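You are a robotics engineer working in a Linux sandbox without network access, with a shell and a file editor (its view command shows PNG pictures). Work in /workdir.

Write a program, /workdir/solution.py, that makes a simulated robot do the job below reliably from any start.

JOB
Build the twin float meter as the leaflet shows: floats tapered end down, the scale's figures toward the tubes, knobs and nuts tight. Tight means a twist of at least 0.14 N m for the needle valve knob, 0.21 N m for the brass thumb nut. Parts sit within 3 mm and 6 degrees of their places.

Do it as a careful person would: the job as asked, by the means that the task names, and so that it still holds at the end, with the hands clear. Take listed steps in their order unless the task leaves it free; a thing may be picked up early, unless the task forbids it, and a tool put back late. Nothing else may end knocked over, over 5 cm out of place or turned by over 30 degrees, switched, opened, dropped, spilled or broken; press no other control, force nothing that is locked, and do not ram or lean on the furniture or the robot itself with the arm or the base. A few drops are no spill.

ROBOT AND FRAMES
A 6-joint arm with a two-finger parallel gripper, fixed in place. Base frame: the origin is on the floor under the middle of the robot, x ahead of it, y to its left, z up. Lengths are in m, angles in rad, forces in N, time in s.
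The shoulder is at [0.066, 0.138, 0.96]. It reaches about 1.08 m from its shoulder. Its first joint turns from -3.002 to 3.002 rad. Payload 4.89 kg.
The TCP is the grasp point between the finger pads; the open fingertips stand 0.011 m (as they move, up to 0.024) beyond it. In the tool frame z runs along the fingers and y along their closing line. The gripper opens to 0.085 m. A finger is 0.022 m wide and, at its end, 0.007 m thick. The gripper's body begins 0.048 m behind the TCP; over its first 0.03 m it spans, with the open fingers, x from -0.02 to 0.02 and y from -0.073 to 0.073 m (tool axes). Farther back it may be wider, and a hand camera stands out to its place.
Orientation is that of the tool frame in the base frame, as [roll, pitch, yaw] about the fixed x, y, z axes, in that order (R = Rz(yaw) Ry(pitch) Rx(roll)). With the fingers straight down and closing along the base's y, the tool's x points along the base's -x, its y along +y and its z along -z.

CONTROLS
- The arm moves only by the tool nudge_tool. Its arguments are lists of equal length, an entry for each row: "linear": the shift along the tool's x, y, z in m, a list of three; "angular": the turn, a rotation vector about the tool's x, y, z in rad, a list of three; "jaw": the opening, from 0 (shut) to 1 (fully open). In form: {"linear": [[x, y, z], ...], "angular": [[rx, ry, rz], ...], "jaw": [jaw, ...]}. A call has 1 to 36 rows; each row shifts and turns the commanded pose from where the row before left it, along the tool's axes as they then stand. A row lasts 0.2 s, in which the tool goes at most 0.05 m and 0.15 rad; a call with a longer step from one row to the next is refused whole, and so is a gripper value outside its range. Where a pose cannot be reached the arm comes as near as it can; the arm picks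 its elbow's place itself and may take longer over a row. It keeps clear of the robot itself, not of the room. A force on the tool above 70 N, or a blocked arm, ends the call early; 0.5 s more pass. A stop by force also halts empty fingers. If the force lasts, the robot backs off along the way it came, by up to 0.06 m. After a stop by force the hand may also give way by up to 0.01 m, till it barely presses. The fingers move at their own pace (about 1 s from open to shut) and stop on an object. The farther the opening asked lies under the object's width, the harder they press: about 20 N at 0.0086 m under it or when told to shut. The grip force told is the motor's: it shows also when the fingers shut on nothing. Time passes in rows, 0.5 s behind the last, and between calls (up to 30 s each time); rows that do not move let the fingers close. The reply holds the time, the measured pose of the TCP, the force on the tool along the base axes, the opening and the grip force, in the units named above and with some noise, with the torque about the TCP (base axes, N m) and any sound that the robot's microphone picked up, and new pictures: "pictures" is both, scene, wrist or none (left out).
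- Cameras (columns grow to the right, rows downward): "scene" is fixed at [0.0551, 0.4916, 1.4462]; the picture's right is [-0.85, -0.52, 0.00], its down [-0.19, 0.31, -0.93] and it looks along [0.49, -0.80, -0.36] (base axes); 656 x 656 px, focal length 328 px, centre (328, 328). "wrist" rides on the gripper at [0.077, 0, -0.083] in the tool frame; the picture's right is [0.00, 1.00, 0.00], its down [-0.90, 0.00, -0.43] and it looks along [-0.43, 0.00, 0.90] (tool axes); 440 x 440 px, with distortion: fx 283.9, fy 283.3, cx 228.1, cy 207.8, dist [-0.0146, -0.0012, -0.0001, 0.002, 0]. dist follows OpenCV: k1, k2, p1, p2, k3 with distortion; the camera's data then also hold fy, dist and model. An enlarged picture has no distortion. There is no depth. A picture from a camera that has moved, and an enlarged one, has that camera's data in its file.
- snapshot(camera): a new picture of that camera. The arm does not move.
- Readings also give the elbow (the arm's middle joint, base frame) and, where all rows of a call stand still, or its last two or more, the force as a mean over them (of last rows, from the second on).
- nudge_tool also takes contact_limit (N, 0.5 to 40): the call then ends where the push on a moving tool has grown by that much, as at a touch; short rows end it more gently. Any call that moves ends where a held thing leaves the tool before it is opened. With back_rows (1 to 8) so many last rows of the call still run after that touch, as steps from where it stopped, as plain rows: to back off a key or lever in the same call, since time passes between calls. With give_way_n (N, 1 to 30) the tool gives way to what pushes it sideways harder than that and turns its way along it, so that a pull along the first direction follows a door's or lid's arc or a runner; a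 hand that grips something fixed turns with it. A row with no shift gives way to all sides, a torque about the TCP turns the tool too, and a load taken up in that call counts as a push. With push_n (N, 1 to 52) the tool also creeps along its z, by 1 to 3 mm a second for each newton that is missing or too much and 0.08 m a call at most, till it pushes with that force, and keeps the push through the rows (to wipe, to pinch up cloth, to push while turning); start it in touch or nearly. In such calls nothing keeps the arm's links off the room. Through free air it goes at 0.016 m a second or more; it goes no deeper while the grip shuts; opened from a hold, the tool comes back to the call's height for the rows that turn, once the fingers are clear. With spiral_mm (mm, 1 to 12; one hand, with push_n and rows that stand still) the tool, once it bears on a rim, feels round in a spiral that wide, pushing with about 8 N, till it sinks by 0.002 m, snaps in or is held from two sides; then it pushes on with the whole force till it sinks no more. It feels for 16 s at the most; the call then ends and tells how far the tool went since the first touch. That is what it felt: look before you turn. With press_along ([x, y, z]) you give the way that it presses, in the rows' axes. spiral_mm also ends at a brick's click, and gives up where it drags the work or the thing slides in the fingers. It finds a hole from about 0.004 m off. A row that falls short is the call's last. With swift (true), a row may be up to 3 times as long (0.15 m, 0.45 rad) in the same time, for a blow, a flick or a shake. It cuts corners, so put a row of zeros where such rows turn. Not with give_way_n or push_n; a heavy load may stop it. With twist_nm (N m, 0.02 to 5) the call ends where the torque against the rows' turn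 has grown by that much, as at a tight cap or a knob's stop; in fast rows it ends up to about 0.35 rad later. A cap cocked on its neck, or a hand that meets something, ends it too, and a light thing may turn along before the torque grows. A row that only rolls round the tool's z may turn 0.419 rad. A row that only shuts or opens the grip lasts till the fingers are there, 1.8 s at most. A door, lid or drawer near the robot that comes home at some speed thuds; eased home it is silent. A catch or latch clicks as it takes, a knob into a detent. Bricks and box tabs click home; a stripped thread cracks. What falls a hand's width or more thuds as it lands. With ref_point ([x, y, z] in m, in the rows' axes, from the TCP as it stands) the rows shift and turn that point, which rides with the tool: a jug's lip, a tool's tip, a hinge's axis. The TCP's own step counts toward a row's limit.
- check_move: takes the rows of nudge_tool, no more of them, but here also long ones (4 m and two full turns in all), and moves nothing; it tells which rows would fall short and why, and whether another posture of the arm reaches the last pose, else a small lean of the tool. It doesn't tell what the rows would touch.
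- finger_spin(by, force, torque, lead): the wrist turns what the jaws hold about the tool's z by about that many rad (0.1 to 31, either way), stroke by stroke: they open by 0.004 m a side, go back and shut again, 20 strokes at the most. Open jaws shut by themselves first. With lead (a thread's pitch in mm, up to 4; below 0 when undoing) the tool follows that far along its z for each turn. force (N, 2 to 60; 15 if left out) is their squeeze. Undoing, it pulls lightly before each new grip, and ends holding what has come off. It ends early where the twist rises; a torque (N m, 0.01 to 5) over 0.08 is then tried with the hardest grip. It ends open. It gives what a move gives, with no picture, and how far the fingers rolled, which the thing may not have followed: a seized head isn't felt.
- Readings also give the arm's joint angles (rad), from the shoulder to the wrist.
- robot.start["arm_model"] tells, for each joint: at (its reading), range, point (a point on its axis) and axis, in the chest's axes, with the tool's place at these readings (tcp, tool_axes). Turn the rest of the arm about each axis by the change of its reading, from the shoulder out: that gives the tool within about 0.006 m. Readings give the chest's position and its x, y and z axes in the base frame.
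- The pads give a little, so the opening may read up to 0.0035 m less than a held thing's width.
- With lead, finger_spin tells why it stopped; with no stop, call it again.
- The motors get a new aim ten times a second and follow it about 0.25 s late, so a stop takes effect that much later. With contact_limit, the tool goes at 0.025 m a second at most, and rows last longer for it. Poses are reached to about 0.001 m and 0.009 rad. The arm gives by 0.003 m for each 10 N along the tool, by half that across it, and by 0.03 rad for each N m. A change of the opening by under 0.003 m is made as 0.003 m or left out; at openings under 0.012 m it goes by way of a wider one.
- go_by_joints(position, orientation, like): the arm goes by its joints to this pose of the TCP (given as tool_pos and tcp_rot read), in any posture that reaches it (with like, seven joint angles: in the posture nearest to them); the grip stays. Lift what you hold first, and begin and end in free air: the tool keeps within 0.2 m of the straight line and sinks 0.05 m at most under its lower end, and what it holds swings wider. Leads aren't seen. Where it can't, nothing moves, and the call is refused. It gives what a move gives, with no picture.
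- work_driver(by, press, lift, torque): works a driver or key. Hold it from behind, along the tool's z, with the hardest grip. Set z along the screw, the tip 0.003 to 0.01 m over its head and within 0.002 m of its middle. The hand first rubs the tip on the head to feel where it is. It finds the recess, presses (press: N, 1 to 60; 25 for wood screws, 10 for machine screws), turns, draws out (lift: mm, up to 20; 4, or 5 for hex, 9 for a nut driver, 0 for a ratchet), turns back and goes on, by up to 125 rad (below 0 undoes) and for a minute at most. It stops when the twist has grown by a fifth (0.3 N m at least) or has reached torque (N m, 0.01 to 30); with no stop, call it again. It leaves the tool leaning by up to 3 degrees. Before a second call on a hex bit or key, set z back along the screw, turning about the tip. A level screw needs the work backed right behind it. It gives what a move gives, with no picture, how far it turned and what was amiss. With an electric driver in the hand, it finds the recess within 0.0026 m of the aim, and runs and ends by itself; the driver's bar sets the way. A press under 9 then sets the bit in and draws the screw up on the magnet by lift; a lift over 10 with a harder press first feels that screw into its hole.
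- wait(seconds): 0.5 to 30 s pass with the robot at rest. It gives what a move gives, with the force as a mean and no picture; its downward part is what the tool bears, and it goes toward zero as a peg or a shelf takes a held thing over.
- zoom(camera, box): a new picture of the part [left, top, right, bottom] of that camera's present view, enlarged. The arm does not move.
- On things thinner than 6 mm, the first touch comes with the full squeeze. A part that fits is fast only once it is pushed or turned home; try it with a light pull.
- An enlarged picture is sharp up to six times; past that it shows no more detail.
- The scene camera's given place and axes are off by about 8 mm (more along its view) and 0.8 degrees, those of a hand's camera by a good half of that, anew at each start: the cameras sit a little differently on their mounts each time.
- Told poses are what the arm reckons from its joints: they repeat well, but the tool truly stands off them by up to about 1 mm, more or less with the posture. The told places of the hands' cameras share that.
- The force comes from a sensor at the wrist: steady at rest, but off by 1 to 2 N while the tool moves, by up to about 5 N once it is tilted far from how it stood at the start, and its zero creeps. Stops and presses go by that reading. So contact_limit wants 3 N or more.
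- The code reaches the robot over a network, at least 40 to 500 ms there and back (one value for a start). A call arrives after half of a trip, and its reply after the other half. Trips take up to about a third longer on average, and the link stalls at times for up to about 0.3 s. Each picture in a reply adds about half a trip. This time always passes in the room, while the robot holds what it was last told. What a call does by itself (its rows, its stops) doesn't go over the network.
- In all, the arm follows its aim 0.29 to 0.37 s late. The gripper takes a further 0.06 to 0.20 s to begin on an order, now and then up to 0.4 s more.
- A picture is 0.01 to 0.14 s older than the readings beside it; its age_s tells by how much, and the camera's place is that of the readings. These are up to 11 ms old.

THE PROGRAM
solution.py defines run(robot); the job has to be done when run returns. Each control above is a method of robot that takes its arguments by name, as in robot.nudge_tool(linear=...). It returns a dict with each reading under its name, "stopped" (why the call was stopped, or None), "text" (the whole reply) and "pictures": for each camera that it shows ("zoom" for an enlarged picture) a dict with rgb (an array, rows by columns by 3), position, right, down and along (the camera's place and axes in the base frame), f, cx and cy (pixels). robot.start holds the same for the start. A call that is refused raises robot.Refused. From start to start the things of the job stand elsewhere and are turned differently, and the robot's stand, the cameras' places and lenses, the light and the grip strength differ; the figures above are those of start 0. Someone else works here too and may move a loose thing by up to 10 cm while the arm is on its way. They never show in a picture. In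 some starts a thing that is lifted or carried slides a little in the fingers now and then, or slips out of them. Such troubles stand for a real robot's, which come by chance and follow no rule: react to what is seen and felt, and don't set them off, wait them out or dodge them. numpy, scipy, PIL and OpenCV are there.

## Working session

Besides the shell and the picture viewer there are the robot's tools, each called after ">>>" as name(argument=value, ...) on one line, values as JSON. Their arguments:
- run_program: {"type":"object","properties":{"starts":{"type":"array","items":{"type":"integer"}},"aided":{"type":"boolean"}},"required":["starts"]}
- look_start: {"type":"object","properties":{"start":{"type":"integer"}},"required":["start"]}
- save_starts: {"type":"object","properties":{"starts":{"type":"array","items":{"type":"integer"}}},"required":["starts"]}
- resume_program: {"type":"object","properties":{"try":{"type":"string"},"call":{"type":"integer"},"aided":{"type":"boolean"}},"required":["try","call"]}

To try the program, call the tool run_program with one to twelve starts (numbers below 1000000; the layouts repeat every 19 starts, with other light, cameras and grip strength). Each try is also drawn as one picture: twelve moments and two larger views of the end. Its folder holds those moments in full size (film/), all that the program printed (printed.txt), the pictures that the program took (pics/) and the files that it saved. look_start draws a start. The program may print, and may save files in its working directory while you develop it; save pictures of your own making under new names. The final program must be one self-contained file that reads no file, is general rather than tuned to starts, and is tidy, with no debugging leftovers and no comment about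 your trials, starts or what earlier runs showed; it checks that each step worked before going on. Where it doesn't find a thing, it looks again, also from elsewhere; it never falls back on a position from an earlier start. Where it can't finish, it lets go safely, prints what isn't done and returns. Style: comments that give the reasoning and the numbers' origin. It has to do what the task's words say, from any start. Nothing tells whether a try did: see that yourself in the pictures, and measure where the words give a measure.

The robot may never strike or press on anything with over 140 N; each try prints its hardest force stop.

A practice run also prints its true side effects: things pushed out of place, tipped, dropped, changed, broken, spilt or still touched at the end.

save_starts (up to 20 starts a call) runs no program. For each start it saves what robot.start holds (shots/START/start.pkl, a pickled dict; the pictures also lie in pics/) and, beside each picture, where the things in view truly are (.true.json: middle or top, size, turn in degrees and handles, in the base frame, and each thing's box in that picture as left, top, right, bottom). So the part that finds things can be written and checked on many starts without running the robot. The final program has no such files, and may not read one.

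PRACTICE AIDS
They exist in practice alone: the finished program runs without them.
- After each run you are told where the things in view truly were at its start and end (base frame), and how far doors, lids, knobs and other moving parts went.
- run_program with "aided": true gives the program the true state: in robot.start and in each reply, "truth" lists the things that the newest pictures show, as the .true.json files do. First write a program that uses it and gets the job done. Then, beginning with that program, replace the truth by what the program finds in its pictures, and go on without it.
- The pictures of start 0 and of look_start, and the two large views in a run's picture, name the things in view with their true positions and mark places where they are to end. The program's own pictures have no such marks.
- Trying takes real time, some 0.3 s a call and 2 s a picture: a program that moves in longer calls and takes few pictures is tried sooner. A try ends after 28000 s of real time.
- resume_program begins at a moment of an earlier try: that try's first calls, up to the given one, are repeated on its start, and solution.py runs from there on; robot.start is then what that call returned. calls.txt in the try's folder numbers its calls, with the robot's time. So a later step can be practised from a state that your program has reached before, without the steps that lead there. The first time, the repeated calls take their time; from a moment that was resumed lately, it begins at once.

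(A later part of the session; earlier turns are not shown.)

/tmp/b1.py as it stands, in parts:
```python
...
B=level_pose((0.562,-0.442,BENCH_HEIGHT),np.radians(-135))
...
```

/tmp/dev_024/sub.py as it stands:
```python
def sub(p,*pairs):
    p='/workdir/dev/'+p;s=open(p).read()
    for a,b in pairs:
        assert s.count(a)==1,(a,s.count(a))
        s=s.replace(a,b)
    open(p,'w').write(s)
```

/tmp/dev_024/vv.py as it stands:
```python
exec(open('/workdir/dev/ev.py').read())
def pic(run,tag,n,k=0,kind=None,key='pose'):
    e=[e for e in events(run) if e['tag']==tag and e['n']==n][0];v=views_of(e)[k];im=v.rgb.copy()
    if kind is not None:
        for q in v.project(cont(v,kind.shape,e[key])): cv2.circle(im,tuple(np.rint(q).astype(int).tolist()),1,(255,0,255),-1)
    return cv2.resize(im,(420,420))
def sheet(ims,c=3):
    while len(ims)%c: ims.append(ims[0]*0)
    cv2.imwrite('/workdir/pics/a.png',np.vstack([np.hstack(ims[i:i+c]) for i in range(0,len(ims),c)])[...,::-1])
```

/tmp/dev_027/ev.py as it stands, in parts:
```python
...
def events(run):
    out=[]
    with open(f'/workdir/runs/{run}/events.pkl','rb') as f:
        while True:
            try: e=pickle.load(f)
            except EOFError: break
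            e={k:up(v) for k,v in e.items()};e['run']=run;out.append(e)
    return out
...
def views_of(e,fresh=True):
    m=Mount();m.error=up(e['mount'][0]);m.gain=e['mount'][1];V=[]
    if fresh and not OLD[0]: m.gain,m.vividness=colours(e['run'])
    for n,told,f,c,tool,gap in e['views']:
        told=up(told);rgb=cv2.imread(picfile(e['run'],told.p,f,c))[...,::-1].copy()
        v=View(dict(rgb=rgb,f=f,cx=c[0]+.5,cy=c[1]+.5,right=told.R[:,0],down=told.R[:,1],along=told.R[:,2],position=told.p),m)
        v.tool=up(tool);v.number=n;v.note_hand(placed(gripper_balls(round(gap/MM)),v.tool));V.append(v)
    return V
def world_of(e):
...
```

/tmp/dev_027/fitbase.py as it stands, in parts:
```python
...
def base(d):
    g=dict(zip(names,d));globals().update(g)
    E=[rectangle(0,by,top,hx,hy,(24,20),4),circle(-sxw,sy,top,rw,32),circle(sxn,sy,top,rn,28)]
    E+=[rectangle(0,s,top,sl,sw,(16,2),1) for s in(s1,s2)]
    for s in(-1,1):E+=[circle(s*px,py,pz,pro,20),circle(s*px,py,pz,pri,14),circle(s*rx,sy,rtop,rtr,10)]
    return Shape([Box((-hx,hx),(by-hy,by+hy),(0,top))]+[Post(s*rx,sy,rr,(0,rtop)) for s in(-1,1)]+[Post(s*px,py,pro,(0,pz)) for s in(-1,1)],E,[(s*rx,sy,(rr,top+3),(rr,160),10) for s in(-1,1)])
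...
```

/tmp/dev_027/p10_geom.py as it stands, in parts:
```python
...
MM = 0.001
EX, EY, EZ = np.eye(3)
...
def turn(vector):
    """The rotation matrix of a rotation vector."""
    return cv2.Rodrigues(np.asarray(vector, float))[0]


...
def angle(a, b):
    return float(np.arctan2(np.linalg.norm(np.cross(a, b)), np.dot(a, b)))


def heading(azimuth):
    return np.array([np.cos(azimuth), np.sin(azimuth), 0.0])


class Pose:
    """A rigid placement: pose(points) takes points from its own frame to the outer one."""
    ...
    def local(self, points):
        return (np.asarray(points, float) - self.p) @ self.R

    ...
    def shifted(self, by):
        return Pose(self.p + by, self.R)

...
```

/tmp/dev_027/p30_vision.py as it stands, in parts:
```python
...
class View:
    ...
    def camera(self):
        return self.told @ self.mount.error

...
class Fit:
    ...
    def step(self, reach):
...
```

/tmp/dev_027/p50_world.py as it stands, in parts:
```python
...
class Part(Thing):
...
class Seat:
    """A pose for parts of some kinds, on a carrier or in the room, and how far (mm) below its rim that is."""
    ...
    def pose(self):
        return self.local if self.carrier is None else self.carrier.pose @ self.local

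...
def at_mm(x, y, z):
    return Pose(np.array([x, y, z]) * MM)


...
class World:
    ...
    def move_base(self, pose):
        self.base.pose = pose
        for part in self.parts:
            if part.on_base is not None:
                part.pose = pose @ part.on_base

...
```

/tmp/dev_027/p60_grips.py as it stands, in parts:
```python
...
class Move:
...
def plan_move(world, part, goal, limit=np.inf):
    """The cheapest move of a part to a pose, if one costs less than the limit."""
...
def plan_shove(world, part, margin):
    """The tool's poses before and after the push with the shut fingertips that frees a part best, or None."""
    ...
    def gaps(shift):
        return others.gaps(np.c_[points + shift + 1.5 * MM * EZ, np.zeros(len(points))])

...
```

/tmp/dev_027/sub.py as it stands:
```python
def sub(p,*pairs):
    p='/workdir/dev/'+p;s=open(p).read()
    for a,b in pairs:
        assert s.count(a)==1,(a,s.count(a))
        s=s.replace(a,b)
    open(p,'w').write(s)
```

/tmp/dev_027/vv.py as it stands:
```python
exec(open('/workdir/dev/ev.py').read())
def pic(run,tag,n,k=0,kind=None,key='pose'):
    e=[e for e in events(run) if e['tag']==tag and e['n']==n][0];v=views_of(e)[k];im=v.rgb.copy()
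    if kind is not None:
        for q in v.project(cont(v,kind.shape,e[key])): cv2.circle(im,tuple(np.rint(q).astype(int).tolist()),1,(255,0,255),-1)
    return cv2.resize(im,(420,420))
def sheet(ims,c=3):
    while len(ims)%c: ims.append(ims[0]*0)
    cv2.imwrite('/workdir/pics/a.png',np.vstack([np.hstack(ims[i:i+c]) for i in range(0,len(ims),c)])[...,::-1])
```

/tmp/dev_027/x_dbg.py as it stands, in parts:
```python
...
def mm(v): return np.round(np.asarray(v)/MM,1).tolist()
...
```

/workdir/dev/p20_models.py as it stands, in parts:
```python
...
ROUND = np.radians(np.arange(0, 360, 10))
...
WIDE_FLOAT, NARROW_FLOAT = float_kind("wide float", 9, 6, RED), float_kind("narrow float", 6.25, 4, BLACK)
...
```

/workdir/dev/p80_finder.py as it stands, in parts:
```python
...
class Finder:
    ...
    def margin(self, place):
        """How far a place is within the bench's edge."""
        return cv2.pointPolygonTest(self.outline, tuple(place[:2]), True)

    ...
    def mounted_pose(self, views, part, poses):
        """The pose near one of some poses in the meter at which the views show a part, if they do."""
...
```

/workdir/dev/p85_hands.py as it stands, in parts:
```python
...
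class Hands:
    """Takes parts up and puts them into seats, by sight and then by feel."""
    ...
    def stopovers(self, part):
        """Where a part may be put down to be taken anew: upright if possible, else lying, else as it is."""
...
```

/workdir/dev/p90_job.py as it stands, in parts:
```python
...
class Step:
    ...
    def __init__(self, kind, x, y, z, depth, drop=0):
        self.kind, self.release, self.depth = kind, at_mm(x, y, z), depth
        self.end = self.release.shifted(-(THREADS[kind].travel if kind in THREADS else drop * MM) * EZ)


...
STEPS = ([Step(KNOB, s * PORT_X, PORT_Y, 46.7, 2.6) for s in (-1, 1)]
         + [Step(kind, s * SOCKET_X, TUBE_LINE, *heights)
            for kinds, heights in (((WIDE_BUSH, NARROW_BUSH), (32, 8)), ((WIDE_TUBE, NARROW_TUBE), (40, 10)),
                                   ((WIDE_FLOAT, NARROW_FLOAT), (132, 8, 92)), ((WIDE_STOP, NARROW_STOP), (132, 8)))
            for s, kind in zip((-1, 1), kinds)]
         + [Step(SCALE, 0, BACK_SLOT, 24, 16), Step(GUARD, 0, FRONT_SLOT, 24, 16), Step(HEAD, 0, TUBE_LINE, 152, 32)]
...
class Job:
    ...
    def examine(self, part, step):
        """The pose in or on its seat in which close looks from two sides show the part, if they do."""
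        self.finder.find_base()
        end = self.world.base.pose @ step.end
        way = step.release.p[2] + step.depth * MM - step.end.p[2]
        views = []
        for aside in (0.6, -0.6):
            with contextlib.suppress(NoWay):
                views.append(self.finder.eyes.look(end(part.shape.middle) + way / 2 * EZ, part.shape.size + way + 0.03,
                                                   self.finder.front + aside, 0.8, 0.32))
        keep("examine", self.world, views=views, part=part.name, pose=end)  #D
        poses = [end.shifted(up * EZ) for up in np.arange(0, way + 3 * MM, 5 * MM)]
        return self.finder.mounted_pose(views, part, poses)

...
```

View /workdir/pics/a.png

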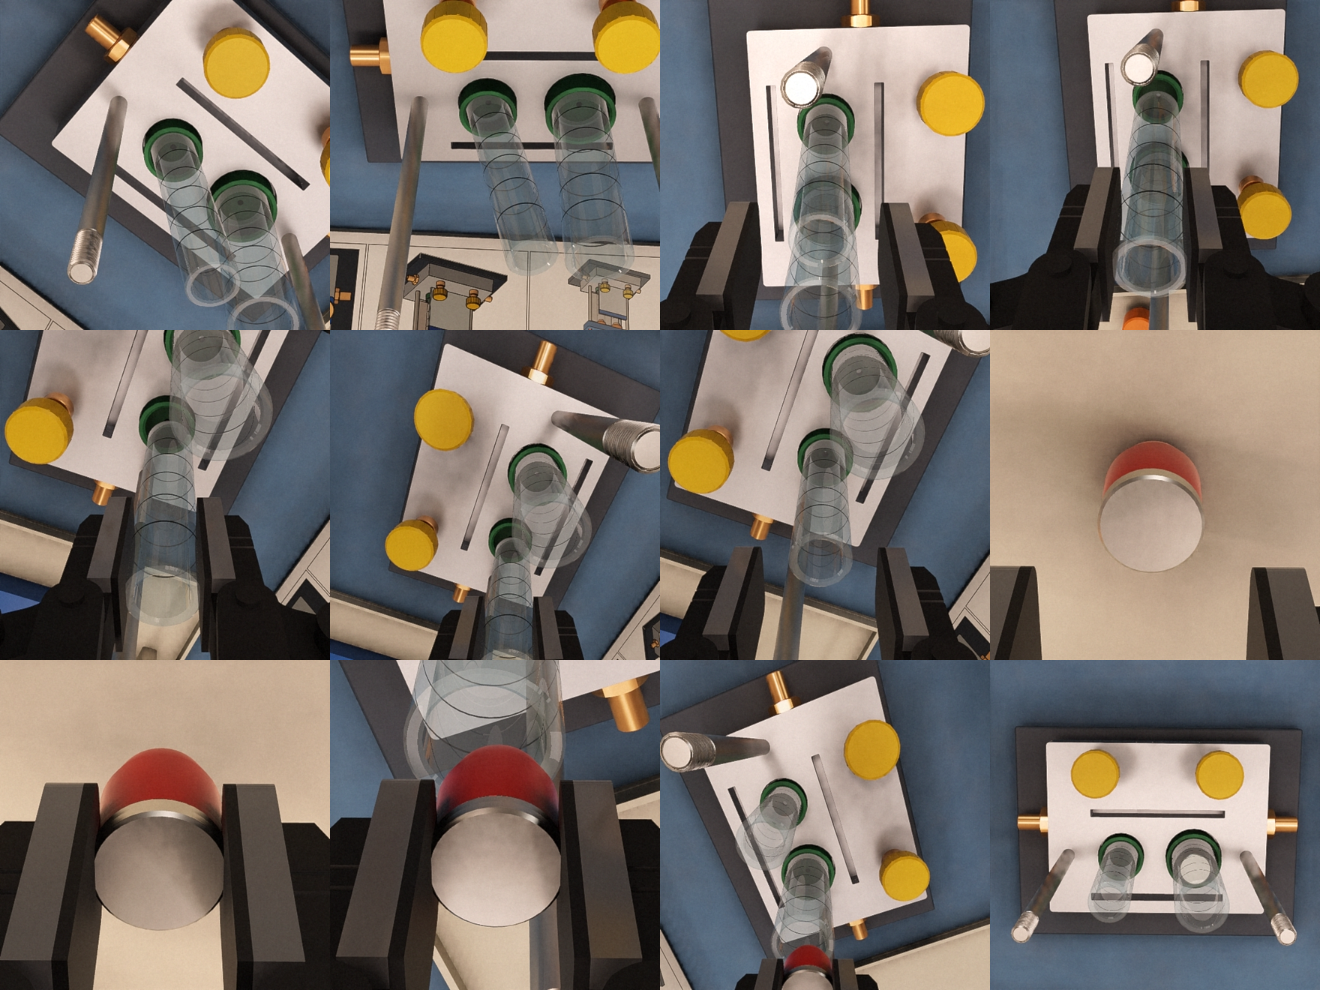

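```bash
cd /workdir; grep -hE "mounted . (wide|narrow) float q" runs/02[3-9]_start*/log.txt runs/01[5-9]_start*/log.txt runs/02[0-2]_start*/log.txt 2>/dev/null| sed 's/^ *[0-9]* *[0-9]* //' | sort | cut -c1-120; sed -n '/^class Finding/,/^def /p' dev/p65_recognise.py; sed -n '/def float_kind/,/^WIDE_FLOAT/p' dev/p20_models.py
```

```text
mounted 1 narrow float q0.52 c0.24 s0.14 e0.42 n104 at [22.0, 8.0, 49.0] tilt 0 [-0.1, 0.3, -2.6]
mounted 1 narrow float q0.91 c0.55 s0.01 e0.37 n106 at [22.0, 8.0, 51.0] tilt 0 [0.1, -0.0, -0.3]
mounted 1 narrow float q0.95 c0.48 s0.02 e0.49 n106 at [22.0, 7.0, 51.0] tilt 0 [-0.6, 0.3, -0.6]
mounted 1 narrow float q0.97 c0.50 s0.00 e0.47 n105 at [22.0, 8.0, 52.0] tilt 0 [-0.3, 0.0, 0.7]
mounted 1 narrow float q0.99 c0.59 s0.05 e0.45 n106 at [22.0, 8.0, 51.0] tilt 0 [-0.4, 0.2, -0.0]
mounted 1 narrow float q1.05 c0.70 s0.06 e0.41 n114 at [23.0, 8.0, 52.0] tilt 0 [-0.6, -0.2, 1.0]
mounted 1 narrow float q1.05 c0.72 s0.04 e0.37 n106 at [23.0, 9.0, 51.0] tilt 0 [0.5, -1.2, -0.3]
mounted 1 narrow float q1.08 c0.73 s0.12 e0.47 n108 at [22.0, 8.0, 51.0] tilt 0 [0.3, -0.0, -0.4]
mounted 1 narrow float q1.10 c0.73 s0.05 e0.42 n115 at [21.0, 9.0, 52.0] tilt 0 [1.1, 0.2, 1.0]
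mounted 1 narrow float q1.10 c0.75 s0.04 e0.39 n104 at [22.0, 8.0, 48.0] tilt 0 [-0.1, 0.5, -3.3]
mounted 1 narrow float q1.10 c0.82 s0.07 e0.36 n106 at [22.0, 7.0, 49.0] tilt 0 [-0.5, 0.5, -2.6]
mounted 1 narrow float q1.11 c0.81 s0.23 e0.53 n108 at [22.0, 8.0, 51.0] tilt 0 [0.2, 0.0, -0.3]
mounted 1 narrow float q1.12 c0.75 s0.03 e0.40 n106 at [21.0, 9.0, 50.0] tilt 0 [1.2, -0.3, -1.0]
mounted 1 narrow float q1.14 c0.75 s0.00 e0.40 n106 at [22.0, 9.0, 53.0] tilt 0 [1.0, -0.7, 1.4]
mounted 1 narrow float q1.18 c0.94 s0.14 e0.38 n103 at [22.0, 8.0, 48.0] tilt 0 [-0.4, -0.1, -3.9]
mounted 1 narrow float q1.21 c0.95 s0.14 e0.40 n104 at [22.0, 8.0, 48.0] tilt 0 [-0.2, 0.4, -3.8]
mounted 1 narrow float q1.22 c0.78 s0.01 e0.45 n106 at [22.0, 8.0, 50.0] tilt 0 [0.3, 0.1, -1.7]
mounted 1 narrow float q1.22 c0.86 s0.07 e0.43 n106 at [22.0, 8.0, 50.0] tilt 0 [0.3, 0.0, -1.6]
mounted 1 narrow float q1.24 c0.80 s0.00 e0.44 n108 at [22.0, 9.0, 52.0] tilt 0 [0.5, -0.4, 0.6]
mounted 1 narrow float q1.24 c0.80 s0.05 e0.49 n106 at [22.0, 8.0, 50.0] tilt 0 [0.5, -0.1, -1.1]
mounted 1 narrow float q1.25 c0.93 s0.06 e0.38 n108 at [22.0, 8.0, 51.0] tilt 0 [0.2, -0.4, -0.2]
mounted 1 narrow float q1.25 c0.95 s0.11 e0.41 n106 at [22.0, 9.0, 52.0] tilt 0 [-0.2, -0.7, 0.2]
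mounted 1 narrow float q1.26 c0.77 s0.00 e0.49 n106 at [22.0, 8.0, 52.0] tilt 0 [-0.1, -0.1, 1.0]
mounted 1 narrow float q1.27 c0.77 s0.00 e0.51 n106 at [22.0, 8.0, 53.0] tilt 0 [-0.5, 0.0, 1.9]
mounted 1 narrow float q1.29 c0.78 s0.01 e0.52 n106 at [22.0, 9.0, 52.0] tilt 0 [0.3, -0.5, 0.1]
mounted 1 narrow float q1.29 c0.87 s0.00 e0.42 n104 at [22.0, 9.0, 55.0] tilt 0 [0.6, -0.7, 3.3]
mounted 1 narrow float q1.32 c0.89 s0.08 e0.51 n106 at [22.0, 8.0, 52.0] tilt 0 [0.1, 0.3, 0.7]
mounted 1 narrow float q1.34 c0.77 s0.00 e0.57 n106 at [22.0, 8.0, 51.0] tilt 0 [0.1, 0.0, -0.7]
mounted 1 narrow float q1.34 c0.87 s0.03 e0.50 n106 at [22.0, 8.0, 55.0] tilt 0 [0.3, 0.2, 3.1]
mounted 1 narrow float q1.42 c0.92 s0.00 e0.51 n104 at [22.0, 9.0, 52.0] tilt 0 [0.3, -0.5, 0.3]
mounted 1 narrow float q1.44 c0.93 s0.01 e0.52 n106 at [22.0, 8.0, 52.0] tilt 0 [0.2, -0.2, 0.8]
mounted 1 wide float q0.92 c0.49 s0.00 e0.43 n138 at [-22.0, 8.0, 53.0] tilt 0 [-0.5, -0.2, 1.3]
mounted 1 wide float q0.98 c0.64 s0.00 e0.33 n116 at [-21.0, 9.0, 52.0] tilt 0 [0.5, -1.3, 0.0]
mounted 1 wide float q1.14 c0.62 s0.00 e0.53 n120 at [-22.0, 8.0, 51.0] tilt 0 [-0.2, 0.5, -0.3]
mounted 1 wide float q1.14 c0.68 s0.00 e0.46 n120 at [-22.0, 9.0, 51.0] tilt 0 [0.3, -0.6, -0.6]
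mounted 1 wide float q1.16 c0.76 s0.00 e0.40 n120 at [-22.0, 7.0, 51.0] tilt 0 [-0.8, 0.4, -0.2]
mounted 1 wide float q1.17 c0.68 s0.00 e0.50 n120 at [-22.0, 9.0, 52.0] tilt 0 [0.5, -0.7, 0.4]
mounted 1 wide float q1.19 c0.70 s0.00 e0.49 n118 at [-22.0, 8.0, 53.0] tilt 0 [0.2, 0.0, 1.0]
mounted 1 wide float q1.19 c0.76 s0.00 e0.43 n120 at [-22.0, 7.0, 51.0] tilt 0 [-0.5, 0.8, -0.7]
mounted 1 wide float q1.21 c0.75 s0.00 e0.46 n120 at [-22.0, 9.0, 53.0] tilt 0 [0.5, -0.3, 1.3]
mounted 1 wide float q1.22 c0.76 s0.00 e0.46 n120 at [-22.0, 7.0, 50.0] tilt 0 [0.2, 0.7, -1.9]
mounted 1 wide float q1.22 c0.77 s0.00 e0.45 n118 at [-23.0, 8.0, 47.0] tilt 0 [0.5, 0.2, -4.8]
mounted 1 wide float q1.22 c0.78 s0.00 e0.44 n119 at [-21.0, 8.0, 48.0] tilt 0 [-0.1, -0.8, -3.8]
mounted 1 wide float q1.24 c0.69 s0.00 e0.55 n120 at [-22.0, 8.0, 51.0] tilt 0 [0.0, -0.1, -0.7]
mounted 1 wide float q1.24 c0.77 s0.00 e0.46 n116 at [-22.0, 8.0, 52.0] tilt 0 [0.4, -0.3, 0.8]
mounted 1 wide float q1.24 c0.78 s0.00 e0.46 n120 at [-22.0, 9.0, 53.0] tilt 0 [0.5, -0.5, 1.8]
mounted 1 wide float q1.25 c0.76 s0.00 e0.49 n119 at [-22.0, 8.0, 51.0] tilt 0 [0.2, 0.0, -0.6]
mounted 1 wide float q1.26 c0.75 s0.00 e0.51 n120 at [-22.0, 8.0, 52.0] tilt 0 [-0.2, -0.1, 0.5]
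mounted 1 wide float q1.26 c0.76 s0.00 e0.49 n119 at [-22.0, 8.0, 51.0] tilt 0 [-0.1, 0.1, -0.6]
mounted 1 wide float q1.26 c0.77 s0.00 e0.49 n119 at [-22.0, 8.0, 52.0] tilt 0 [-0.5, 0.0, 0.4]
mounted 1 wide float q1.27 c0.75 s0.00 e0.52 n118 at [-22.0, 9.0, 52.0] tilt 0 [0.8, -0.4, 1.0]
mounted 1 wide float q1.29 c0.75 s0.00 e0.54 n120 at [-22.0, 7.0, 51.0] tilt 0 [-0.3, 0.4, -0.8]
mounted 1 wide float q1.29 c0.75 s0.00 e0.54 n88 at [-22.0, 8.0, 52.0] tilt 0 [0.2, -0.1, 0.0]
mounted 1 wide float q1.30 c0.71 s0.00 e0.59 n118 at [-22.0, 8.0, 49.0] tilt 0 [-0.0, 0.4, -2.3]
mounted 1 wide float q1.30 c0.75 s0.00 e0.55 n120 at [-22.0, 8.0, 50.0] tilt 0 [-0.0, 0.1, -1.1]
mounted 1 wide float q1.30 c0.77 s0.00 e0.53 n118 at [-22.0, 8.0, 51.0] tilt 0 [-0.2, 0.3, -0.8]
mounted 1 wide float q1.30 c0.79 s0.00 e0.51 n119 at [-22.0, 8.0, 51.0] tilt 0 [-0.3, 0.3, -0.6]
mounted 1 wide float q1.31 c0.78 s0.00 e0.54 n118 at [-22.0, 9.0, 51.0] tilt 0 [0.5, -0.2, -0.6]
mounted 1 wide float q1.33 c0.76 s0.00 e0.57 n119 at [-22.0, 8.0, 51.0] tilt 0 [-0.0, 0.1, -0.8]
mounted 1 wide float q1.33 c0.80 s0.00 e0.54 n119 at [-22.0, 8.0, 49.0] tilt 0 [0.3, 0.2, -2.5]
mounted 1 wide float q1.36 c0.78 s0.00 e0.57 n120 at [-22.0, 8.0, 52.0] tilt 0 [-0.2, -0.1, 0.9]
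mounted 2 narrow float q0.52 c0.24 s0.01 e0.30 n235 at [22.0, 8.0, 67.0] tilt 0 [0.1, 0.4, 15.4]
mounted 2 narrow float q0.56 c0.29 s0.01 e0.29 n235 at [22.0, 8.0, 68.0] tilt 0 [-0.0, 0.5, 16.8]
mounted 2 narrow float q0.60 c0.34 s0.00 e0.26 n235 at [22.0, 8.0, 62.0] tilt 0 [-0.2, -0.2, 10.1]
mounted 2 narrow float q0.62 c0.34 s0.00 e0.28 n235 at [22.0, 8.0, 68.0] tilt 0 [-0.1, 0.5, 16.6]
mounted 2 narrow float q0.91 c0.82 s0.28 e0.38 n224 at [22.0, 8.0, 52.0] tilt 0 [0.3, 0.2, 0.4]
mounted 2 narrow float q0.93 c0.72 s0.10 e0.33 n207 at [21.0, 8.0, 51.0] tilt 0 [0.2, 0.7, -0.6]
mounted 2 narrow float q0.93 c0.85 s0.32 e0.41 n231 at [22.0, 8.0, 53.0] tilt 0 [0.6, 0.0, 1.6]
mounted 2 narrow float q1.02 c0.85 s0.17 e0.36 n231 at [21.0, 8.0, 53.0] tilt 0 [0.6, 0.4, 1.9]
mounted 2 narrow float q1.04 c0.65 s0.00 e0.40 n232 at [22.0, 8.0, 53.0] tilt 0 [0.5, 0.0, 1.2]
mounted 2 narrow float q1.06 c0.79 s0.08 e0.36 n224 at [22.0, 8.0, 53.0] tilt 0 [-0.4, -0.1, 1.0]
mounted 2 wide float q0.57 c0.31 s0.00 e0.28 n275 at [-22.0, 8.0, 130.0] tilt 0 [-0.2, -0.1, 78.6]
mounted 2 wide float q0.61 c0.38 s0.00 e0.25 n274 at [-21.0, 8.0, 146.0] tilt 0 [-0.8, -0.2, 94.6]
mounted 2 wide float q0.88 c0.52 s0.00 e0.37 n273 at [-22.0, 8.0, 53.0] tilt 0 [-0.3, -0.3, 1.1]
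class Finding:
    """A part fitted to some views from a first pose, and how well they bear it out.

    `cover` is the share of its outline that has the right paint, `spill` the share of the rim
    round it that has its paint too, and `support` the share of its edges that are seen.
    `votes` is the sum of all votes within its outline.
    """

    def __init__(self, evidence, views, kind, pose, stiffness, search):
        others = [(thing.shape, thing.pose) for thing in evidence.known
                  if np.linalg.norm(thing.middle - pose.p) < thing.shape.size / 2 + 0.12]
        wide = max(kind.shape.size / 30 / MM, 2.5)
        fit = Fit(views, kind.shape, pose, (wide, 0.8 * wide, 0.6 * wide, 1.5, 1.5, 1, 1), stiffness, others, search)
        self.kind, self.pose, self.support, self.points = kind, fit.pose, fit.support, fit.points
        inside, outside = [[0]], [[-1]]
        for view, slack in zip(views, fit.slack):
            pose, labels = fit.pose.shifted(slack), np.zeros(view.rgb.shape[:2], np.uint8)
            for k, coat in enumerate(kind.coats):
                if coat.shows(pose.local(view.camera.p)):
                    cv2.fillConvexPoly(labels, view.outline(pose(coat.points)), k + 1, shift=4)
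            scale = view.scale(pose(kind.shape.middle))
            rim = cv2.dilate(labels, np.ones((round(6 * MM * scale) | 1,) * 2)) > 0
            free, stride = np.isinf(view.hand_depth), max(round((scale * 0.7 * MM) ** 2), 1)
            inside += [evidence.votes(view, coat.paint)[(labels == k + 1) & free][::stride].repeat(coat.weight)
                       for k, coat in enumerate(kind.coats)]
            outside.append(evidence.votes(view, kind.paint)[rim & (labels == 0) & free][::stride])
        self.cover, self.spill = (np.maximum(v, 0).sum() / max(np.abs(v).sum(), 0.5 * len(v))
                                  for v in map(np.concatenate, (inside, outside)))
        self.votes = np.concatenate(inside).sum()
        self.discord = 0.1 * np.mean((fit.slack ** 2).sum(1)) / (2 * MM) ** 2
        # What shows less than a third of its edges proves little.
        whole = sum(len(kind.shape.contour(fit.pose.local(view.camera.p)).points) for view in views)
        self.quality = (self.cover - self.spill + self.support - self.discord) * min(3 * self.points / whole, 1)

    @property
    def middle(self):
        return self.pose(self.kind.shape.middle)


def sliding(evidence, views, kind, pose, search):
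def float_kind(name, r, foot, paint):
    cap = hoops((r, 19), (r, 23))
    coats = [Coat(SILVER, cap), Coat(paint, hoops((foot, 0), (r, 6), (r, 19))), Coat(SILVER, cap, (EZ, 19))]
    return Kind(name, float_shape(r, foot), coats, 2 * r, (6, 22.5))


def stop_kind(name, r):
    coats = [Coat(ORANGE, hoops((r - 6.3, 0), (r - 4.8, 1.5), (r - 4.8, 8))), Coat(ORANGE, hoops((r, 8.5), (r, 19.5)))]
    return Kind(name, stop_shape(r), coats, 2 * r, (9, 19))


STEM = hoops((5.8, 8.5), (5.8, 16.5))
KNOB = Kind("needle valve knob", KNOB_SHAPE,
            [Coat(SILVER, hoops((1, 0), (3, 3.6), (3, 8.5))), Coat(BRASS, STEM),
             Coat(YELLOW, hoops((13, 17), (13, 29.5))), Coat(BRASS, STEM, (-EZ, -16.5))], 26, (17.4, 28.7))
WIDE_BUSH, NARROW_BUSH = bush_kind("wide tube bush", 16.5), bush_kind("narrow tube bush", 13.5)
WIDE_TUBE, NARROW_TUBE = tube_kind("wide sight tube", 13), tube_kind("narrow sight tube", 10)
WIDE_FLOAT, NARROW_FLOAT = float_kind("wide float", 9, 6, RED), float_kind("narrow float", 6.25, 4, BLACK)
```

```bash
cd /workdir; cat dev/p70_eyes.py; cat > /tmp/f2.py <<'E'
exec(open('/workdir/dev/vv.py').read())
import os
runs=[r for r in sorted(os.listdir('/workdir/runs')) if r[:3] in ('029','026','025','022') and os.path.exists(f'/workdir/runs/{r}/events.pkl')]
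for run in runs[-9:]:
    E=events(run);out=[]
    for e in E:
        if e['tag']!='check' or not ('sight tube' in e['part'] or e['part'] in('wide float','narrow float')): continue
        try:
            w=world_of(e);V=views_of(e)
        except Exception as x: continue
        wide='wide' in e['part'];step=STEPS[6 if wide else 7]
        part=[p for p in w.parts if p.kind is step.kind]
        if not part: continue
        part=part[0];part.pose=None if 'tube' in e['part'] else part.pose
        F=Finder(w);F.bench=w.base.pose;end=w.base.pose@step.end
        got=[]
        globals()['say']=lambda *a:got.append(a)
        F.mounted_pose(V,part,[end])
        cam=w.base.pose.local(V[0].camera.p)-step.end.p
        print(run,e['part'],got[-1][2],'slant',round(np.arctan2(np.hypot(*cam[:2]),cam[2]),2),round(np.linalg.norm(cam),2))
E
OMP_NUM_THREADS=1 python3 /tmp/f2.py | sort -k2,4 | cut -c1-150
```

```text
# ------------------------------------------------------------------- looking

class Eyes:
    """Takes the wrist camera to where it sees a thing, and fits the thing to what it shows."""

    def __init__(self, world):
        self.world, self.arm, self.mount = world, world.arm, Mount()
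        self.lens = View(world.robot.start["pictures"]["wrist"], self.mount)
        self.seat = self.arm.pose.inverse() @ self.lens.told

    def camera_at(self, pose):
        return pose @ self.seat @ self.mount.error

    def zoom(self, target, span):
        """An enlarged picture, about a span (m) wide at the target, from where the arm stands."""
        q = self.camera_at(self.arm.pose).local(target)
        side = self.lens.side
        # Beyond six times an enlargement shows no more.
        half = int(np.clip(self.lens.f * span / 2 / q[2], side / 12, side / 2 - 1))
        column, row = np.clip(self.lens.centre + self.lens.f * q[:2] / q[2], half, side - half).astype(int).tolist()
        reply = self.world.robot.zoom(camera="wrist", box=[column - half, row - half, column + half, row + half])
        view = View(reply["pictures"]["zoom"], self.mount)
        view.note_hand(placed(gripper_balls(round(self.arm.gap / MM)), self.arm.pose))
        return view

    def gaze(self, target, azimuth, slant, distance):
        """The tool's pose at which the camera looks at the target from an azimuth, a slant off the vertical."""
        back = np.sin(slant) * heading(azimuth) + np.cos(slant) * EZ
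        right = -heading(azimuth + np.pi / 2)
        return Pose(target + distance * back, np.c_[right, np.cross(-back, right), -back]) @ self.seat.inverse()

    def face(self, target, azimuth, slant, distance):
        """Faces a target from the given side, or from the nearest one that is within reach and has a free view."""
        # Open fingers leave the widest view.
        gap = FULL_GAP if self.world.held is None else None
        balls, obstacles = gripper_balls(round(gap / MM)) if gap else self.world.moving_balls(), self.world.obstacles()
        others = [thing for thing in self.world.standing() if thing.distance(target) > 6 * MM]
        changes = itertools.product(np.arange(-2.4, 2.5, 0.3), (0, -0.2, 0.2), (0, 0.04, 0.08, -0.06, 0.14, -0.12))
        poses = (self.gaze(target, azimuth + aside, slant + flatter, distance + farther)
                 for aside, flatter, farther in sorted(changes, key=lambda change: np.abs(change) @ (1, 2, 6)))
        free = (pose for pose in poses if self.world.clearance(pose, balls, obstacles) > 20 * MM
                and in_sight(target, self.camera_at(pose).p, others))
        for pose in itertools.islice(free, 8):
            with contextlib.suppress(NoWay):
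                return self.world.travel(pose, gap)
        raise NoWay("no place to look from")

    def look(self, target, span, azimuth, slant, distance):
        self.face(target, azimuth, slant, distance)
        return self.zoom(target, span)
029_start204 narrow float narrow float q1.44 c0.93 s0.01 e0.52 n106 at [22.0, 8.0, 52.0] tilt 0 slant 0.3 0.26
029_start210 narrow float narrow float q1.11 c0.81 s0.23 e0.53 n108 at [22.0, 8.0, 51.0] tilt 0 slant 0.67 0.37
029_start211 narrow float narrow float q1.10 c0.73 s0.05 e0.42 n115 at [21.0, 9.0, 52.0] tilt 0 slant 0.68 0.36
029_start227 narrow float narrow float q1.05 c0.70 s0.06 e0.41 n114 at [23.0, 8.0, 52.0] tilt 0 slant 0.67 0.37
029_start204 narrow sight tube narrow float q0.06 c0.03 s0.26 e0.29 n84 at [22.0, 7.0, 52.0] tilt 0 slant 0.34 0.23
029_start207 narrow sight tube narrow float q0.34 c0.12 s0.12 e0.34 n72 at [22.0, 7.0, 54.0] tilt 0 slant 0.34 0.23
029_start210 narrow sight tube narrow float q0.34 c0.10 s0.00 e0.25 n110 at [22.0, 8.0, 53.0] tilt 0 slant 0.34 0.24
029_start211 narrow sight tube narrow float q0.55 c0.15 s0.02 e0.42 n63 at [22.0, 8.0, 53.0] tilt 0 slant 0.34 0.23
029_start227 narrow sight tube narrow float q0.20 c0.03 s0.00 e0.17 n91 at [22.0, 8.0, 48.0] tilt 0 slant 0.68 0.36
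029_start204 wide float wide float q1.30 c0.77 s0.00 e0.53 n118 at [-22.0, 8.0, 51.0] tilt 0 slant 0.31 0.26
029_start211 wide float wide float q1.31 c0.78 s0.00 e0.54 n118 at [-22.0, 9.0, 51.0] tilt 0 slant 0.3 0.26
029_start227 wide float wide float q0.92 c0.49 s0.00 e0.43 n138 at [-22.0, 8.0, 53.0] tilt 0 slant 0.67 0.37
029_start204 wide sight tube wide float q0.39 c0.00 s0.00 e0.39 n106 at [-22.0, 8.0, 50.0] tilt 0 slant 0.87 0.17
029_start207 wide sight tube wide float q0.28 c0.03 s0.00 e0.25 n121 at [-22.0, 8.0, 50.0] tilt 0 slant 0.7 0.36
029_start210 wide sight tube wide float q0.37 c0.00 s0.00 e0.37 n117 at [-22.0, 8.0, 49.0] tilt 0 slant 0.68 0.36
029_start211 wide sight tube wide float q0.29 c0.00 s0.00 e0.29 n73 at [-22.0, 7.0, 53.0] tilt 0 slant 0.34 0.23
029_start227 wide sight tube wide float q0.31 c0.00 s0.00 e0.31 n72 at [-22.0, 7.0, 49.0] tilt 0 slant 0.33 0.23
```

```bash
cd /workdir; cat dev/p60_grips.py; cat /tmp/b3.py
```

```text
# --------------------------------------------------------------------- grips

class Grip:
    """How the tool sits on a part (`tool`, in the part's frame), but for its azimuth round the axis."""

    def __init__(self, kind, tool):
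        self.kind, self.tool = kind, tool
        self.turns = azimuth_turns(kind)
        # The pads are 22 mm wide and 38 mm long; a margin of 1 mm allows for a miss.
        # They bear on a line along the part's axis; on a plate, that runs just under the face that is nearer the hand.
        line = np.outer(np.arange(*kind.band, 0.5 * MM) + 0.25 * MM, EZ)
        x, _, z = tool.local(line - kind.plate * 1.5 * MM * np.sign(tool.axis[1].round(2)) * EY).T
        depth = fingertip(kind.width) - z
        on_pad = (np.abs(x) < 10 * MM) & (depth > 0) & (depth < 36 * MM)
        self.bearing = 0.5 * MM * on_pad.sum()
        self.cost = np.inf
        if on_pad.any():
            # A good grip bears on a good length of the part, well within the pads' edges.
            ample = min(0.75 * np.ptp(kind.band), max(0.28 * kind.band[1], 10 * MM))
            inside = np.minimum(11 * MM - np.abs(x), depth)[on_pad].max()
            self.cost = (3 * max(1 - self.bearing / ample, 0) ** 2 + 3 * max(1 - inside / (7 * MM), 0) ** 2
                         + 0.4 * (x[on_pad].mean() / (8 * MM)) ** 2 + 0.1 * angle(tool.axis, -EZ))
            # Held low down, a plate leaves the hand little room over a slot.
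            self.cost += kind.plate * max(85 * MM - tool.p[2], 0) / (40 * MM)

    def clear_of_palm(self):
        balls = gripper_balls(round(self.kind.width / MM))
        body = balls[balls[:, 3] > MM]
        return (self.kind.shape.solids[0].distance(self.tool(body[:, :3])) > body[:, 3]).all()

    def spread(self, balls, part_pose):
        """Where balls that ride with the tool are, for each azimuth."""
        centres = self.tool(balls[:, :3]) @ (part_pose.R @ self.turns).transpose(0, 2, 1) + part_pose.p
        return np.dstack([centres, np.tile(balls[:, 3], (len(self.turns), 1))])

    def slants(self, part_pose):
        """How far the tool leans off the vertical, for each azimuth."""
        return np.arccos(np.clip(-(self.turns @ self.tool.axis) @ part_pose.R[2], -1, 1))


@functools.lru_cache(None)
def azimuth_turns(kind):
    return np.array([turn((azimuth - kind.azimuths[0]) * EZ) for azimuth in kind.azimuths])


@functools.lru_cache(None)
def grips_of(kind):
    """All grips that bear on 4 mm of the part or more. The fingers close square to its axis, and
    lean about that closing line; a spot near the part's top lies some depth behind their tips."""
    top = max(kind.band.mean(), kind.band[1] - 14 * MM)
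    spots = [(top, lean) for lean in range(-170, 181, 10)]
    if kind.plate:
        # A plate that has fallen may have its top in a corner, or stand on it.
        spots += [(height * MM, s * lean) for height in (70, 50, 25) for lean in range(60, 141, 10) for s in (-1, 1)]
    grips, reach = [], fingertip(kind.width)
    for height, lean in spots:
        R = turn(kind.azimuths[0] * EZ) @ np.diag([1, -1, -1]) @ turn(np.radians(lean) * EY)
        for depth, aside in itertools.product((-2, -0.5, 0.4, 1, 2.5, 4, 5.5, 7, 9, 13), (0, -4, 4, -7, 7)):
            grips.append(Grip(kind, Pose(height * EZ - R @ [aside * MM, 0, reach - depth * MM], R)))
        if kind.plate and 60 <= abs(lean) <= 120:
            # A plate that lies flat is caught by the pads' lower corners, which then are 0.9 mm off the floor.
            down = np.sign(R[1, 2]) * EY
            corner = max((R @ [x * MM, 0, reach] for x in (-11, 11)), key=down.dot)
            grips.append(Grip(kind, Pose(height * EZ + 1.1 * MM * down - corner, R)))
    return [grip for grip in grips if grip.bearing >= 4 * MM]


@functools.lru_cache(None)
def swept_balls(open_mm, shut_mm):
    """The open hand, and its pads where they end up: they reach farther as they close."""
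    shut = gripper_balls(shut_mm)
    return np.r_[gripper_balls(open_mm), shut[shut[:, 3] == 0][::3]]


class Stance:
    """The tool at a part, with the opening that the fingers have while they are off it."""

    def __init__(self, cost=np.inf, pose=None, gap=None):
        self.cost, self.pose, self.gap = cost, pose, gap


STANDOFF = 40 * MM
STEEPEST = 1.75  # the tool leans at most a little beyond the level


def best_stance(world, grip, part_pose, obstacles, allowed=True, limit=np.inf):
    """The cheapest way to have a grip on a part at a pose, if one costs less than the limit."""
    best, linkage = Stance(limit), world.arm.linkage
    width, slants = round(grip.kind.width / MM), grip.slants(part_pose)
    for room, price in ((11, 0.0), (6, 0.5)):
        gap = min(width + room, 85)
        balls = swept_balls(gap, width)
        fixed = np.where(allowed & (slants < STEEPEST), price + 2 * slants ** 2, np.inf)
        if fixed.min() >= best.cost:
            break
        # A few of the balls give a bound that rules out most azimuths quickly.
        bounds = fixed + obstacles.crowding(grip.spread(balls[::11], part_pose))
        for k in np.argsort(bounds):
            if bounds[k] >= best.cost:
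                break
            pose = part_pose @ Pose(R=grip.turns[k]) @ grip.tool
            posture = linkage.solve(pose)
            if posture is None or linkage.solve(pose.shifted(STANDOFF * EZ)) is None:
                continue
            # With the last joint near its middle, the camera is on the robot's side.
            strain = 0.06 * posture[0][5] ** 2
            strain += 1.5 * sum(np.linalg.norm(pose.p - other.p) < 0.02 and np.trace(pose.R.T @ other.R) > 2.8
                                for other in world.failed)
            if bounds[k] + strain < best.cost:
                cost = fixed[k] + strain + obstacles.crowding(np.r_[placed(balls, pose), posture[1]])
                if cost < best.cost:
                    best = Stance(cost, pose, gap * MM)
    return best if best.pose is not None else Stance()


class Move:
    """A way to take a part from where it is to a goal: the stance for taking it, and the cost of it all."""

    def __init__(self, cost=np.inf, start=None, take=None, grip=None):
        self.cost, self.start, self.take, self.grip = cost, start, take, grip


def plan_move(world, part, goal, limit=np.inf):
    """The cheapest move of a part to a pose, if one costs less than the limit."""
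    kind, obstacles, best = part.kind, world.obstacles(part), Move()
    tips = np.array([(x, s * (kind.width / 2 + y), fingertip(kind.width), 0)
                     for x in (-11 * MM, 0, 11 * MM) for y in (0, 10 * MM) for s in (-1, 1)])
    starts = [part.pose] + [part.pose.turned(np.pi * part.pose.R[:, 0], part.middle)] * kind.mirrored
    # The scale keeps its face to the front: then the hand's azimuth is the same at both ends.
    choices = np.eye(2, dtype=bool) if kind is SCALE else [True]
    for start in sorted(starts, key=lambda pose: angle(pose.axis, goal.axis)):
        grips = [g for g in grips_of(kind) if max(g.slants(start).min(), g.slants(goal).min()) < STEEPEST
                 and g.cost + 2 * g.slants(start).min() ** 2 + 2 * g.slants(goal).min() ** 2 < limit]
        if not grips:
            continue
        # The fingertips alone tell what each grip costs at the least, so few have to be tried in full.
        taking, leaving = ((2 * np.array([g.slants(pose) for g in grips]) ** 2
                            + obstacles.crowding(np.array([g.spread(tips, pose) for g in grips]))).min(1)
                           for pose in (start, goal))
        bounds = taking + leaving + [g.cost for g in grips]
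        for k in np.argsort(bounds):
            grip = grips[k]
            if bounds[k] >= limit:
                break
            for allowed in choices if grip.clear_of_palm else ():
                take = best_stance(world, grip, start, obstacles, allowed, limit - grip.cost - leaving[k])
                if take.pose is not None:
                    leave = best_stance(world, grip, goal, obstacles, allowed, limit - grip.cost - take.cost)
                    if leave.pose is not None:
                        best = Move(grip.cost + take.cost + leave.cost, start, take, grip)
                        limit = 0.9 * best.cost - 0.05
    return best


def plan_shove(world, part, margin):
    """The tool's poses before and after the push with the shut fingertips that frees a part best, or None."""
    others, itself, hand = world.obstacles(part), Obstacles([part], 0), gripper_balls(0)
    cells = part.pose(part.balls()[:, :3])
    points = np.r_[part.pose(part.kind.hull), cells[part.distance(cells) < 0]]
    low, high = points[:, 2].min(), points[:, 2].max()

    def gaps(shift):
        return others.gaps(np.c_[points + shift + 1.5 * MM * EZ, np.zeros(len(points))])

    def slides(shift):
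        # A round part may roll on, so it is never pushed toward an edge nearby.
        return gaps(shift).min() > -MM and margin(part.middle + shift) > min(margin(part.middle), 0.1)

    shifts = []
    for azimuth in ROUND[::2]:
        shifts += list(itertools.takewhile(slides, np.outer(np.arange(5, 46, 5) * MM, heading(azimuth))))[2::3]
    axes = [-EZ] + [turn(0.5 * heading(azimuth)) @ -EZ for azimuth in ROUND[::6]]
    heights = low + 1.5 * MM, (low + high) / 2
    for shift in sorted(shifts, key=lambda shift: np.exp(-gaps(shift) / (10 * MM)).sum()):
        # The shut fingers reach 7 to 13 mm to each side.
        way = unit(shift)
        in_line = points[np.abs((points - part.middle) @ np.cross(EZ, way)) < 14 * MM]
        behind = part.middle - (((part.middle - in_line) @ way).max() + 15 * MM) * way
        for axis, height, roll in itertools.product(axes, heights, (0, 0.8, -0.8, 1.6, -1.6)):
            start = world.arm.linkage.rolled(behind - fingertip(0) * axis, axis, roll)
            start = start.shifted((height - start(hand[:, :3])[:, 2].min()) * EZ)
            poses = [start.shifted(t * (shift + 5 * MM * way)) for t in np.linspace(0, 1, 8)]
            if itself.clearance(placed(hand, start)) > MM and all(world.clearance(p, hand, others) > MM for p in poses):
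                return start, poses[-1]
    return None
__name__='x';exec(open('/tmp/b1.py').read())
h=Hands(w,f);f.outline=np.array([w.base.pose((x,y,0))[:2] for x,y in ((-.6,-.25),(.6,-.25),(.6,.4),(-.6,.4))],np.float32)
for step in STEPS[2:4]:
  k=step.kind;p=Part(k);w.parts.append(p);seat=Seat([k],step.release,w.base,step.depth)
  for yaw,tilt in [(a,90) for a in range(0,360,45)]+[(0,180)]:
    R=turn(np.radians(yaw)*EZ)@turn(np.radians(tilt)*EX);P=Pose(step.end(k.shape.middle)-R@k.shape.middle,R);p.pose=w.base.pose@P.shifted((step.end.p[2]-P(k.hull)[:,2].min())*EZ)
    print(k.name,yaw,tilt,[round(plan_move(w,p,g.pose).cost,1) for g in [seat]+h.stopovers(p)[:3]])
  p.on_base=step.end;w.move_base(w.base.pose)
```

```bash
cd /workdir; cat /tmp/b1.py | head -20; cat > /tmp/e1.py <<'E'
exec(open('/workdir/dev/sub.py').read())
sub('p90_job.py',
("""        self.kind, self.release, self.depth = kind, at_mm(x, y, z), depth
""","""        self.kind, self.release, self.depth, self.drop = kind, at_mm(x, y, z), depth, drop
"""),
("""        way = step.release.p[2] + step.depth * MM - step.end.p[2]
""","""        # A float can't stay part of the way in, and the bush hides it from all but a steep view.
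        way, slant = (0, 0.35) if step.drop else (step.release.p[2] + step.depth * MM - step.end.p[2], 0.8)
"""),
("self.finder.front + aside, 0.8, 0.32))","self.finder.front + aside, slant, 0.32))"))
E
python3 /tmp/e1.py
cat > /tmp/f3.py <<'E'
exec(open('/workdir/dev/vv.py').read())
import time
run='029_start207'
e=[e for e in events(run) if e['tag']=='inspect' and e['n']>=425][0]
w=world_of(e);f=Finder(w);f.bench=B=w.base.pose
f.outline=np.array([w.base.pose((x,y,0))[:2] for x,y in ((-.6,-.25),(.6,-.25),(.6,.4),(-.6,.4))],np.float32)
h=Hands(w,f)
ps=[p for p in w.parts if p.kind is WIDE_FLOAT]
p=ps[0] if ps else Part(WIDE_FLOAT)
if not ps: w.parts.append(p)
k=WIDE_FLOAT;step=STEPS[6];seat=Seat([k],step.release,w.base,step.depth)
rng=np.random.default_rng(0)
cases=[(28,-25,148)]+[(x,y,rng.uniform(0,360)) for x,y in ((0,-25),(-28,-22),(0,-45),(50,-20),(0,35),(-35,35),(-55,-20),(15,-22),(0,8))]
for x,y,yaw in cases:
    R=turn(np.radians(yaw)*EZ)@turn(np.pi/2*EX);p.pose=B@Pose(np.array([x,y,49])*MM-R@k.shape.middle,R)
    t=time.time();c=[round(plan_move(w,p,g.pose).cost,1) for g in [seat]+h.stopovers(p)[:3]+h.stopovers(p)[-1:]]
    s=plan_shove(w,p,f.margin)
    print(x,y,round(yaw),c,None if s is None else (mm(B.R.T@(s[1].p-s[0].p)),round(angle(s[0].axis,-EZ),2)),round(time.time()-t,1))
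E
OMP_NUM_THREADS=1 python3 /tmp/f3.py
```

```text
exec(open('/workdir/dev/vv.py').read())
run='027_start1033';r=R_();r.start=pickle.load(open('/workdir/shots/1033/start.pkl','rb'));w=World(r);f=Finder(w);ey=f.eyes
def V(n,gap=85,name='zoom'):
    j=json.load(open(f'/workdir/runs/{run}/pics/{n:03d}_{name}.json'));j['rgb']=cv2.imread(f'/workdir/runs/{run}/pics/{n:03d}_{name}.png')[...,::-1].copy()
    j={k:(np.array(x) if isinstance(x,list) else x) for k,x in j.items()}
    v=View(j,ey.mount);W=ey.lens.told
    # tool pose: the zoom camera keeps the wrist camera's axes?
    v.tool=v.told@ey.seat.inverse();v.note_hand(placed(gripper_balls(gap),v.tool));return v
B=level_pose((0.562,-0.442,BENCH_HEIGHT),np.radians(-135))
fits=[spot_base(V(n),B,0.04,0.12) for n in (4,7,9,12,14)];print([round(x.support,2) for x in fits])
w.base.pose=calibrate(ey.mount,fits);print(w.base.pose.p,mm(ey.mount.error.p));f.bench=w.base.pose
for s in STEPS[:2]:
    p=Part(s.kind);p.on_base=s.end;w.parts.append(p)
w.move_base(w.base.pose)
if __name__=='__main__':
  step=STEPS[2];part=Part(step.kind);w.parts.append(part);end=w.base.pose@step.end;ims=[]
  for ns in ((297,299),(313,315),(330,332),(347,349),(371,)):
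    views=[V(n,85 if len(ns)>1 else 45) for n in ns];t=time.time()
    poses=[end.shifted(up*EZ) for up in np.arange(0,11*MM if len(ns)>1 else MM,5*MM)]
    P=f.mounted_pose(views,part,poses);print(ns,round(time.time()-t,1))
28 -25 148 [inf, inf, inf, inf, inf] None 53.3
0 -25 229 [inf, inf, inf, inf, inf] ([5.2, 19.3, -0.0], 0.5) 86.1
-28 -22 97 [inf, inf, inf, inf, inf] None 11.9
0 -45 15 [inf, inf, inf, inf, inf] ([-8.4, 18.2, -0.0], 0.5) 79.7
50 -20 6 [inf, inf, np.float64(5.0), np.float64(5.0), np.float64(4.9)] ([-19.3, -5.1, -0.0], 0.5) 26.5
0 35 293 [inf, inf, np.float64(5.0), np.float64(5.0), np.float64(5.1)] ([-49.8, 4.5, -0.0], 0.5) 23.5
-35 35 329 [inf, inf, np.float64(7.8), np.float64(7.8), np.float64(8.1)] ([-49.8, 4.5, -0.0], 0.5) 14.9
-55 -20 218 [inf, inf, np.float64(6.7), np.float64(6.6), np.float64(6.5)] ([16.4, 11.4, -0.0], 0.5) 29.2
15 -22 263 [inf, inf, inf, inf, inf] None 56.8
0 8 196 [inf, inf, inf, inf, inf] None 7.1
```

```bash
cd /workdir; grep -n "^ROUND" dev/p*.py; cp dev/p60_grips.py /tmp/p60.bak; cat > /tmp/e2.py <<'E'
exec(open('/workdir/dev/sub.py').read())
sub('p60_grips.py',
("""    axes = [-EZ] + [turn(0.5 * heading(azimuth)) @ -EZ for azimuth in ROUND[::6]]
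""","""    axes = [-EZ] + [turn(lean * heading(azimuth)) @ -EZ for lean in (0.5, 0.9) for azimuth in ROUND[::6]]
"""),
("""        return gaps(shift).min() > -MM and margin(part.middle + shift) > min(margin(part.middle), 0.1)
""","""        return gaps(shift).min() > sunk - MM and margin(part.middle + shift) > min(margin(part.middle), 0.1)
"""),
("""    shifts = []
""","""    shifts, sunk = [], min(gaps(0).min(), 0)  # it may lie in a socket, which the models leave out
"""))
E
python3 /tmp/e2.py
sed -i 's/c=\[round(plan_move.*$/c=0/' /tmp/f3.py; OMP_NUM_THREADS=1 python3 /tmp/f3.py &
cat > /tmp/b4.py <<'E'
__name__='x';exec(open('/tmp/b1.py').read())
h=Hands(w,f);f.outline=np.array([w.base.pose((x,y,0))[:2] for x,y in ((-.6,-.25),(.6,-.25),(.6,.4),(-.6,.4))],np.float32)
for step in STEPS[2:4]:
  k=step.kind;p=Part(k);w.parts.append(p);seat=Seat([k],step.release,w.base,step.depth)
  for yaw,tilt in [(0,90),(180,90),(15,90)]:
    R=turn(np.radians(yaw)*EZ)@turn(np.radians(tilt)*EX);P=Pose(step.end(k.shape.middle)-R@k.shape.middle,R);p.pose=w.base.pose@P.shifted((step.end.p[2]-P(k.hull)[:,2].min())*EZ)
    s=plan_shove(w,p,f.margin);B=w.base.pose
    print(k.name,yaw,tilt,None if s is None else (mm(B.local(s[0].p)),mm(B.R.T@(s[1].p-s[0].p)),round(angle(s[0].axis,-EZ),2)))
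  p.on_base=step.end;w.move_base(w.base.pose)
E
OMP_NUM_THREADS=1 python3 /tmp/b4.py; wait
```

```text
dev/p20_models.py:166:ROUND = np.radians(np.arange(0, 360, 10))
dev/p85_hands.py:11:ROUND_TRIES = [np.zeros(3)] + [1.8 * MM * heading(np.radians(a)) for a in (0, 180, 60, 240, 120, 300)]
[0.76, 0.81, 0.78, 0.83, 0.81]
[ 0.56203738 -0.44131109  0.74      ] [-2.5, 0.4, 2.1]
wide tube bush 0 90 ([-46.3, -22.4, 75.6], [28.6, 20.1, 0.0], 0.5)
wide tube bush 180 90 ([-45.7, -22.0, 75.6], [28.6, 20.1, 0.0], 0.5)
wide tube bush 15 90 ([-46.2, -22.4, 75.6], [40.9, 28.8, 0.0], 0.5)
narrow tube bush 0 90 ([6.8, -26.4, 72.4], [9.0, 33.8, 0.0], 0.5)
narrow tube bush 180 90 ([6.9, -26.1, 72.4], [9.0, 33.8, 0.0], 0.5)
narrow tube bush 15 90 ([6.3, -28.6, 72.4], [9.0, 33.8, 0.0], 0.5)
28 -25 148 0 None 4.1
0 -25 229 0 ([5.2, 19.3, -0.0], 0.5) 3.9
-28 -22 97 0 None 4.2
0 -45 15 0 ([-8.4, 18.2, -0.0], 0.5) 3.5
50 -20 6 0 ([-19.3, -5.1, -0.0], 0.5) 4.9
0 35 293 0 ([-49.8, 4.5, -0.0], 0.5) 3.7
-35 35 329 0 ([-45.2, 21.3, -0.0], 0.9) 1.1
-55 -20 218 0 ([16.4, 11.4, -0.0], 0.5) 6.1
15 -22 263 0 None 4.4
0 8 196 0 None 10.6
```

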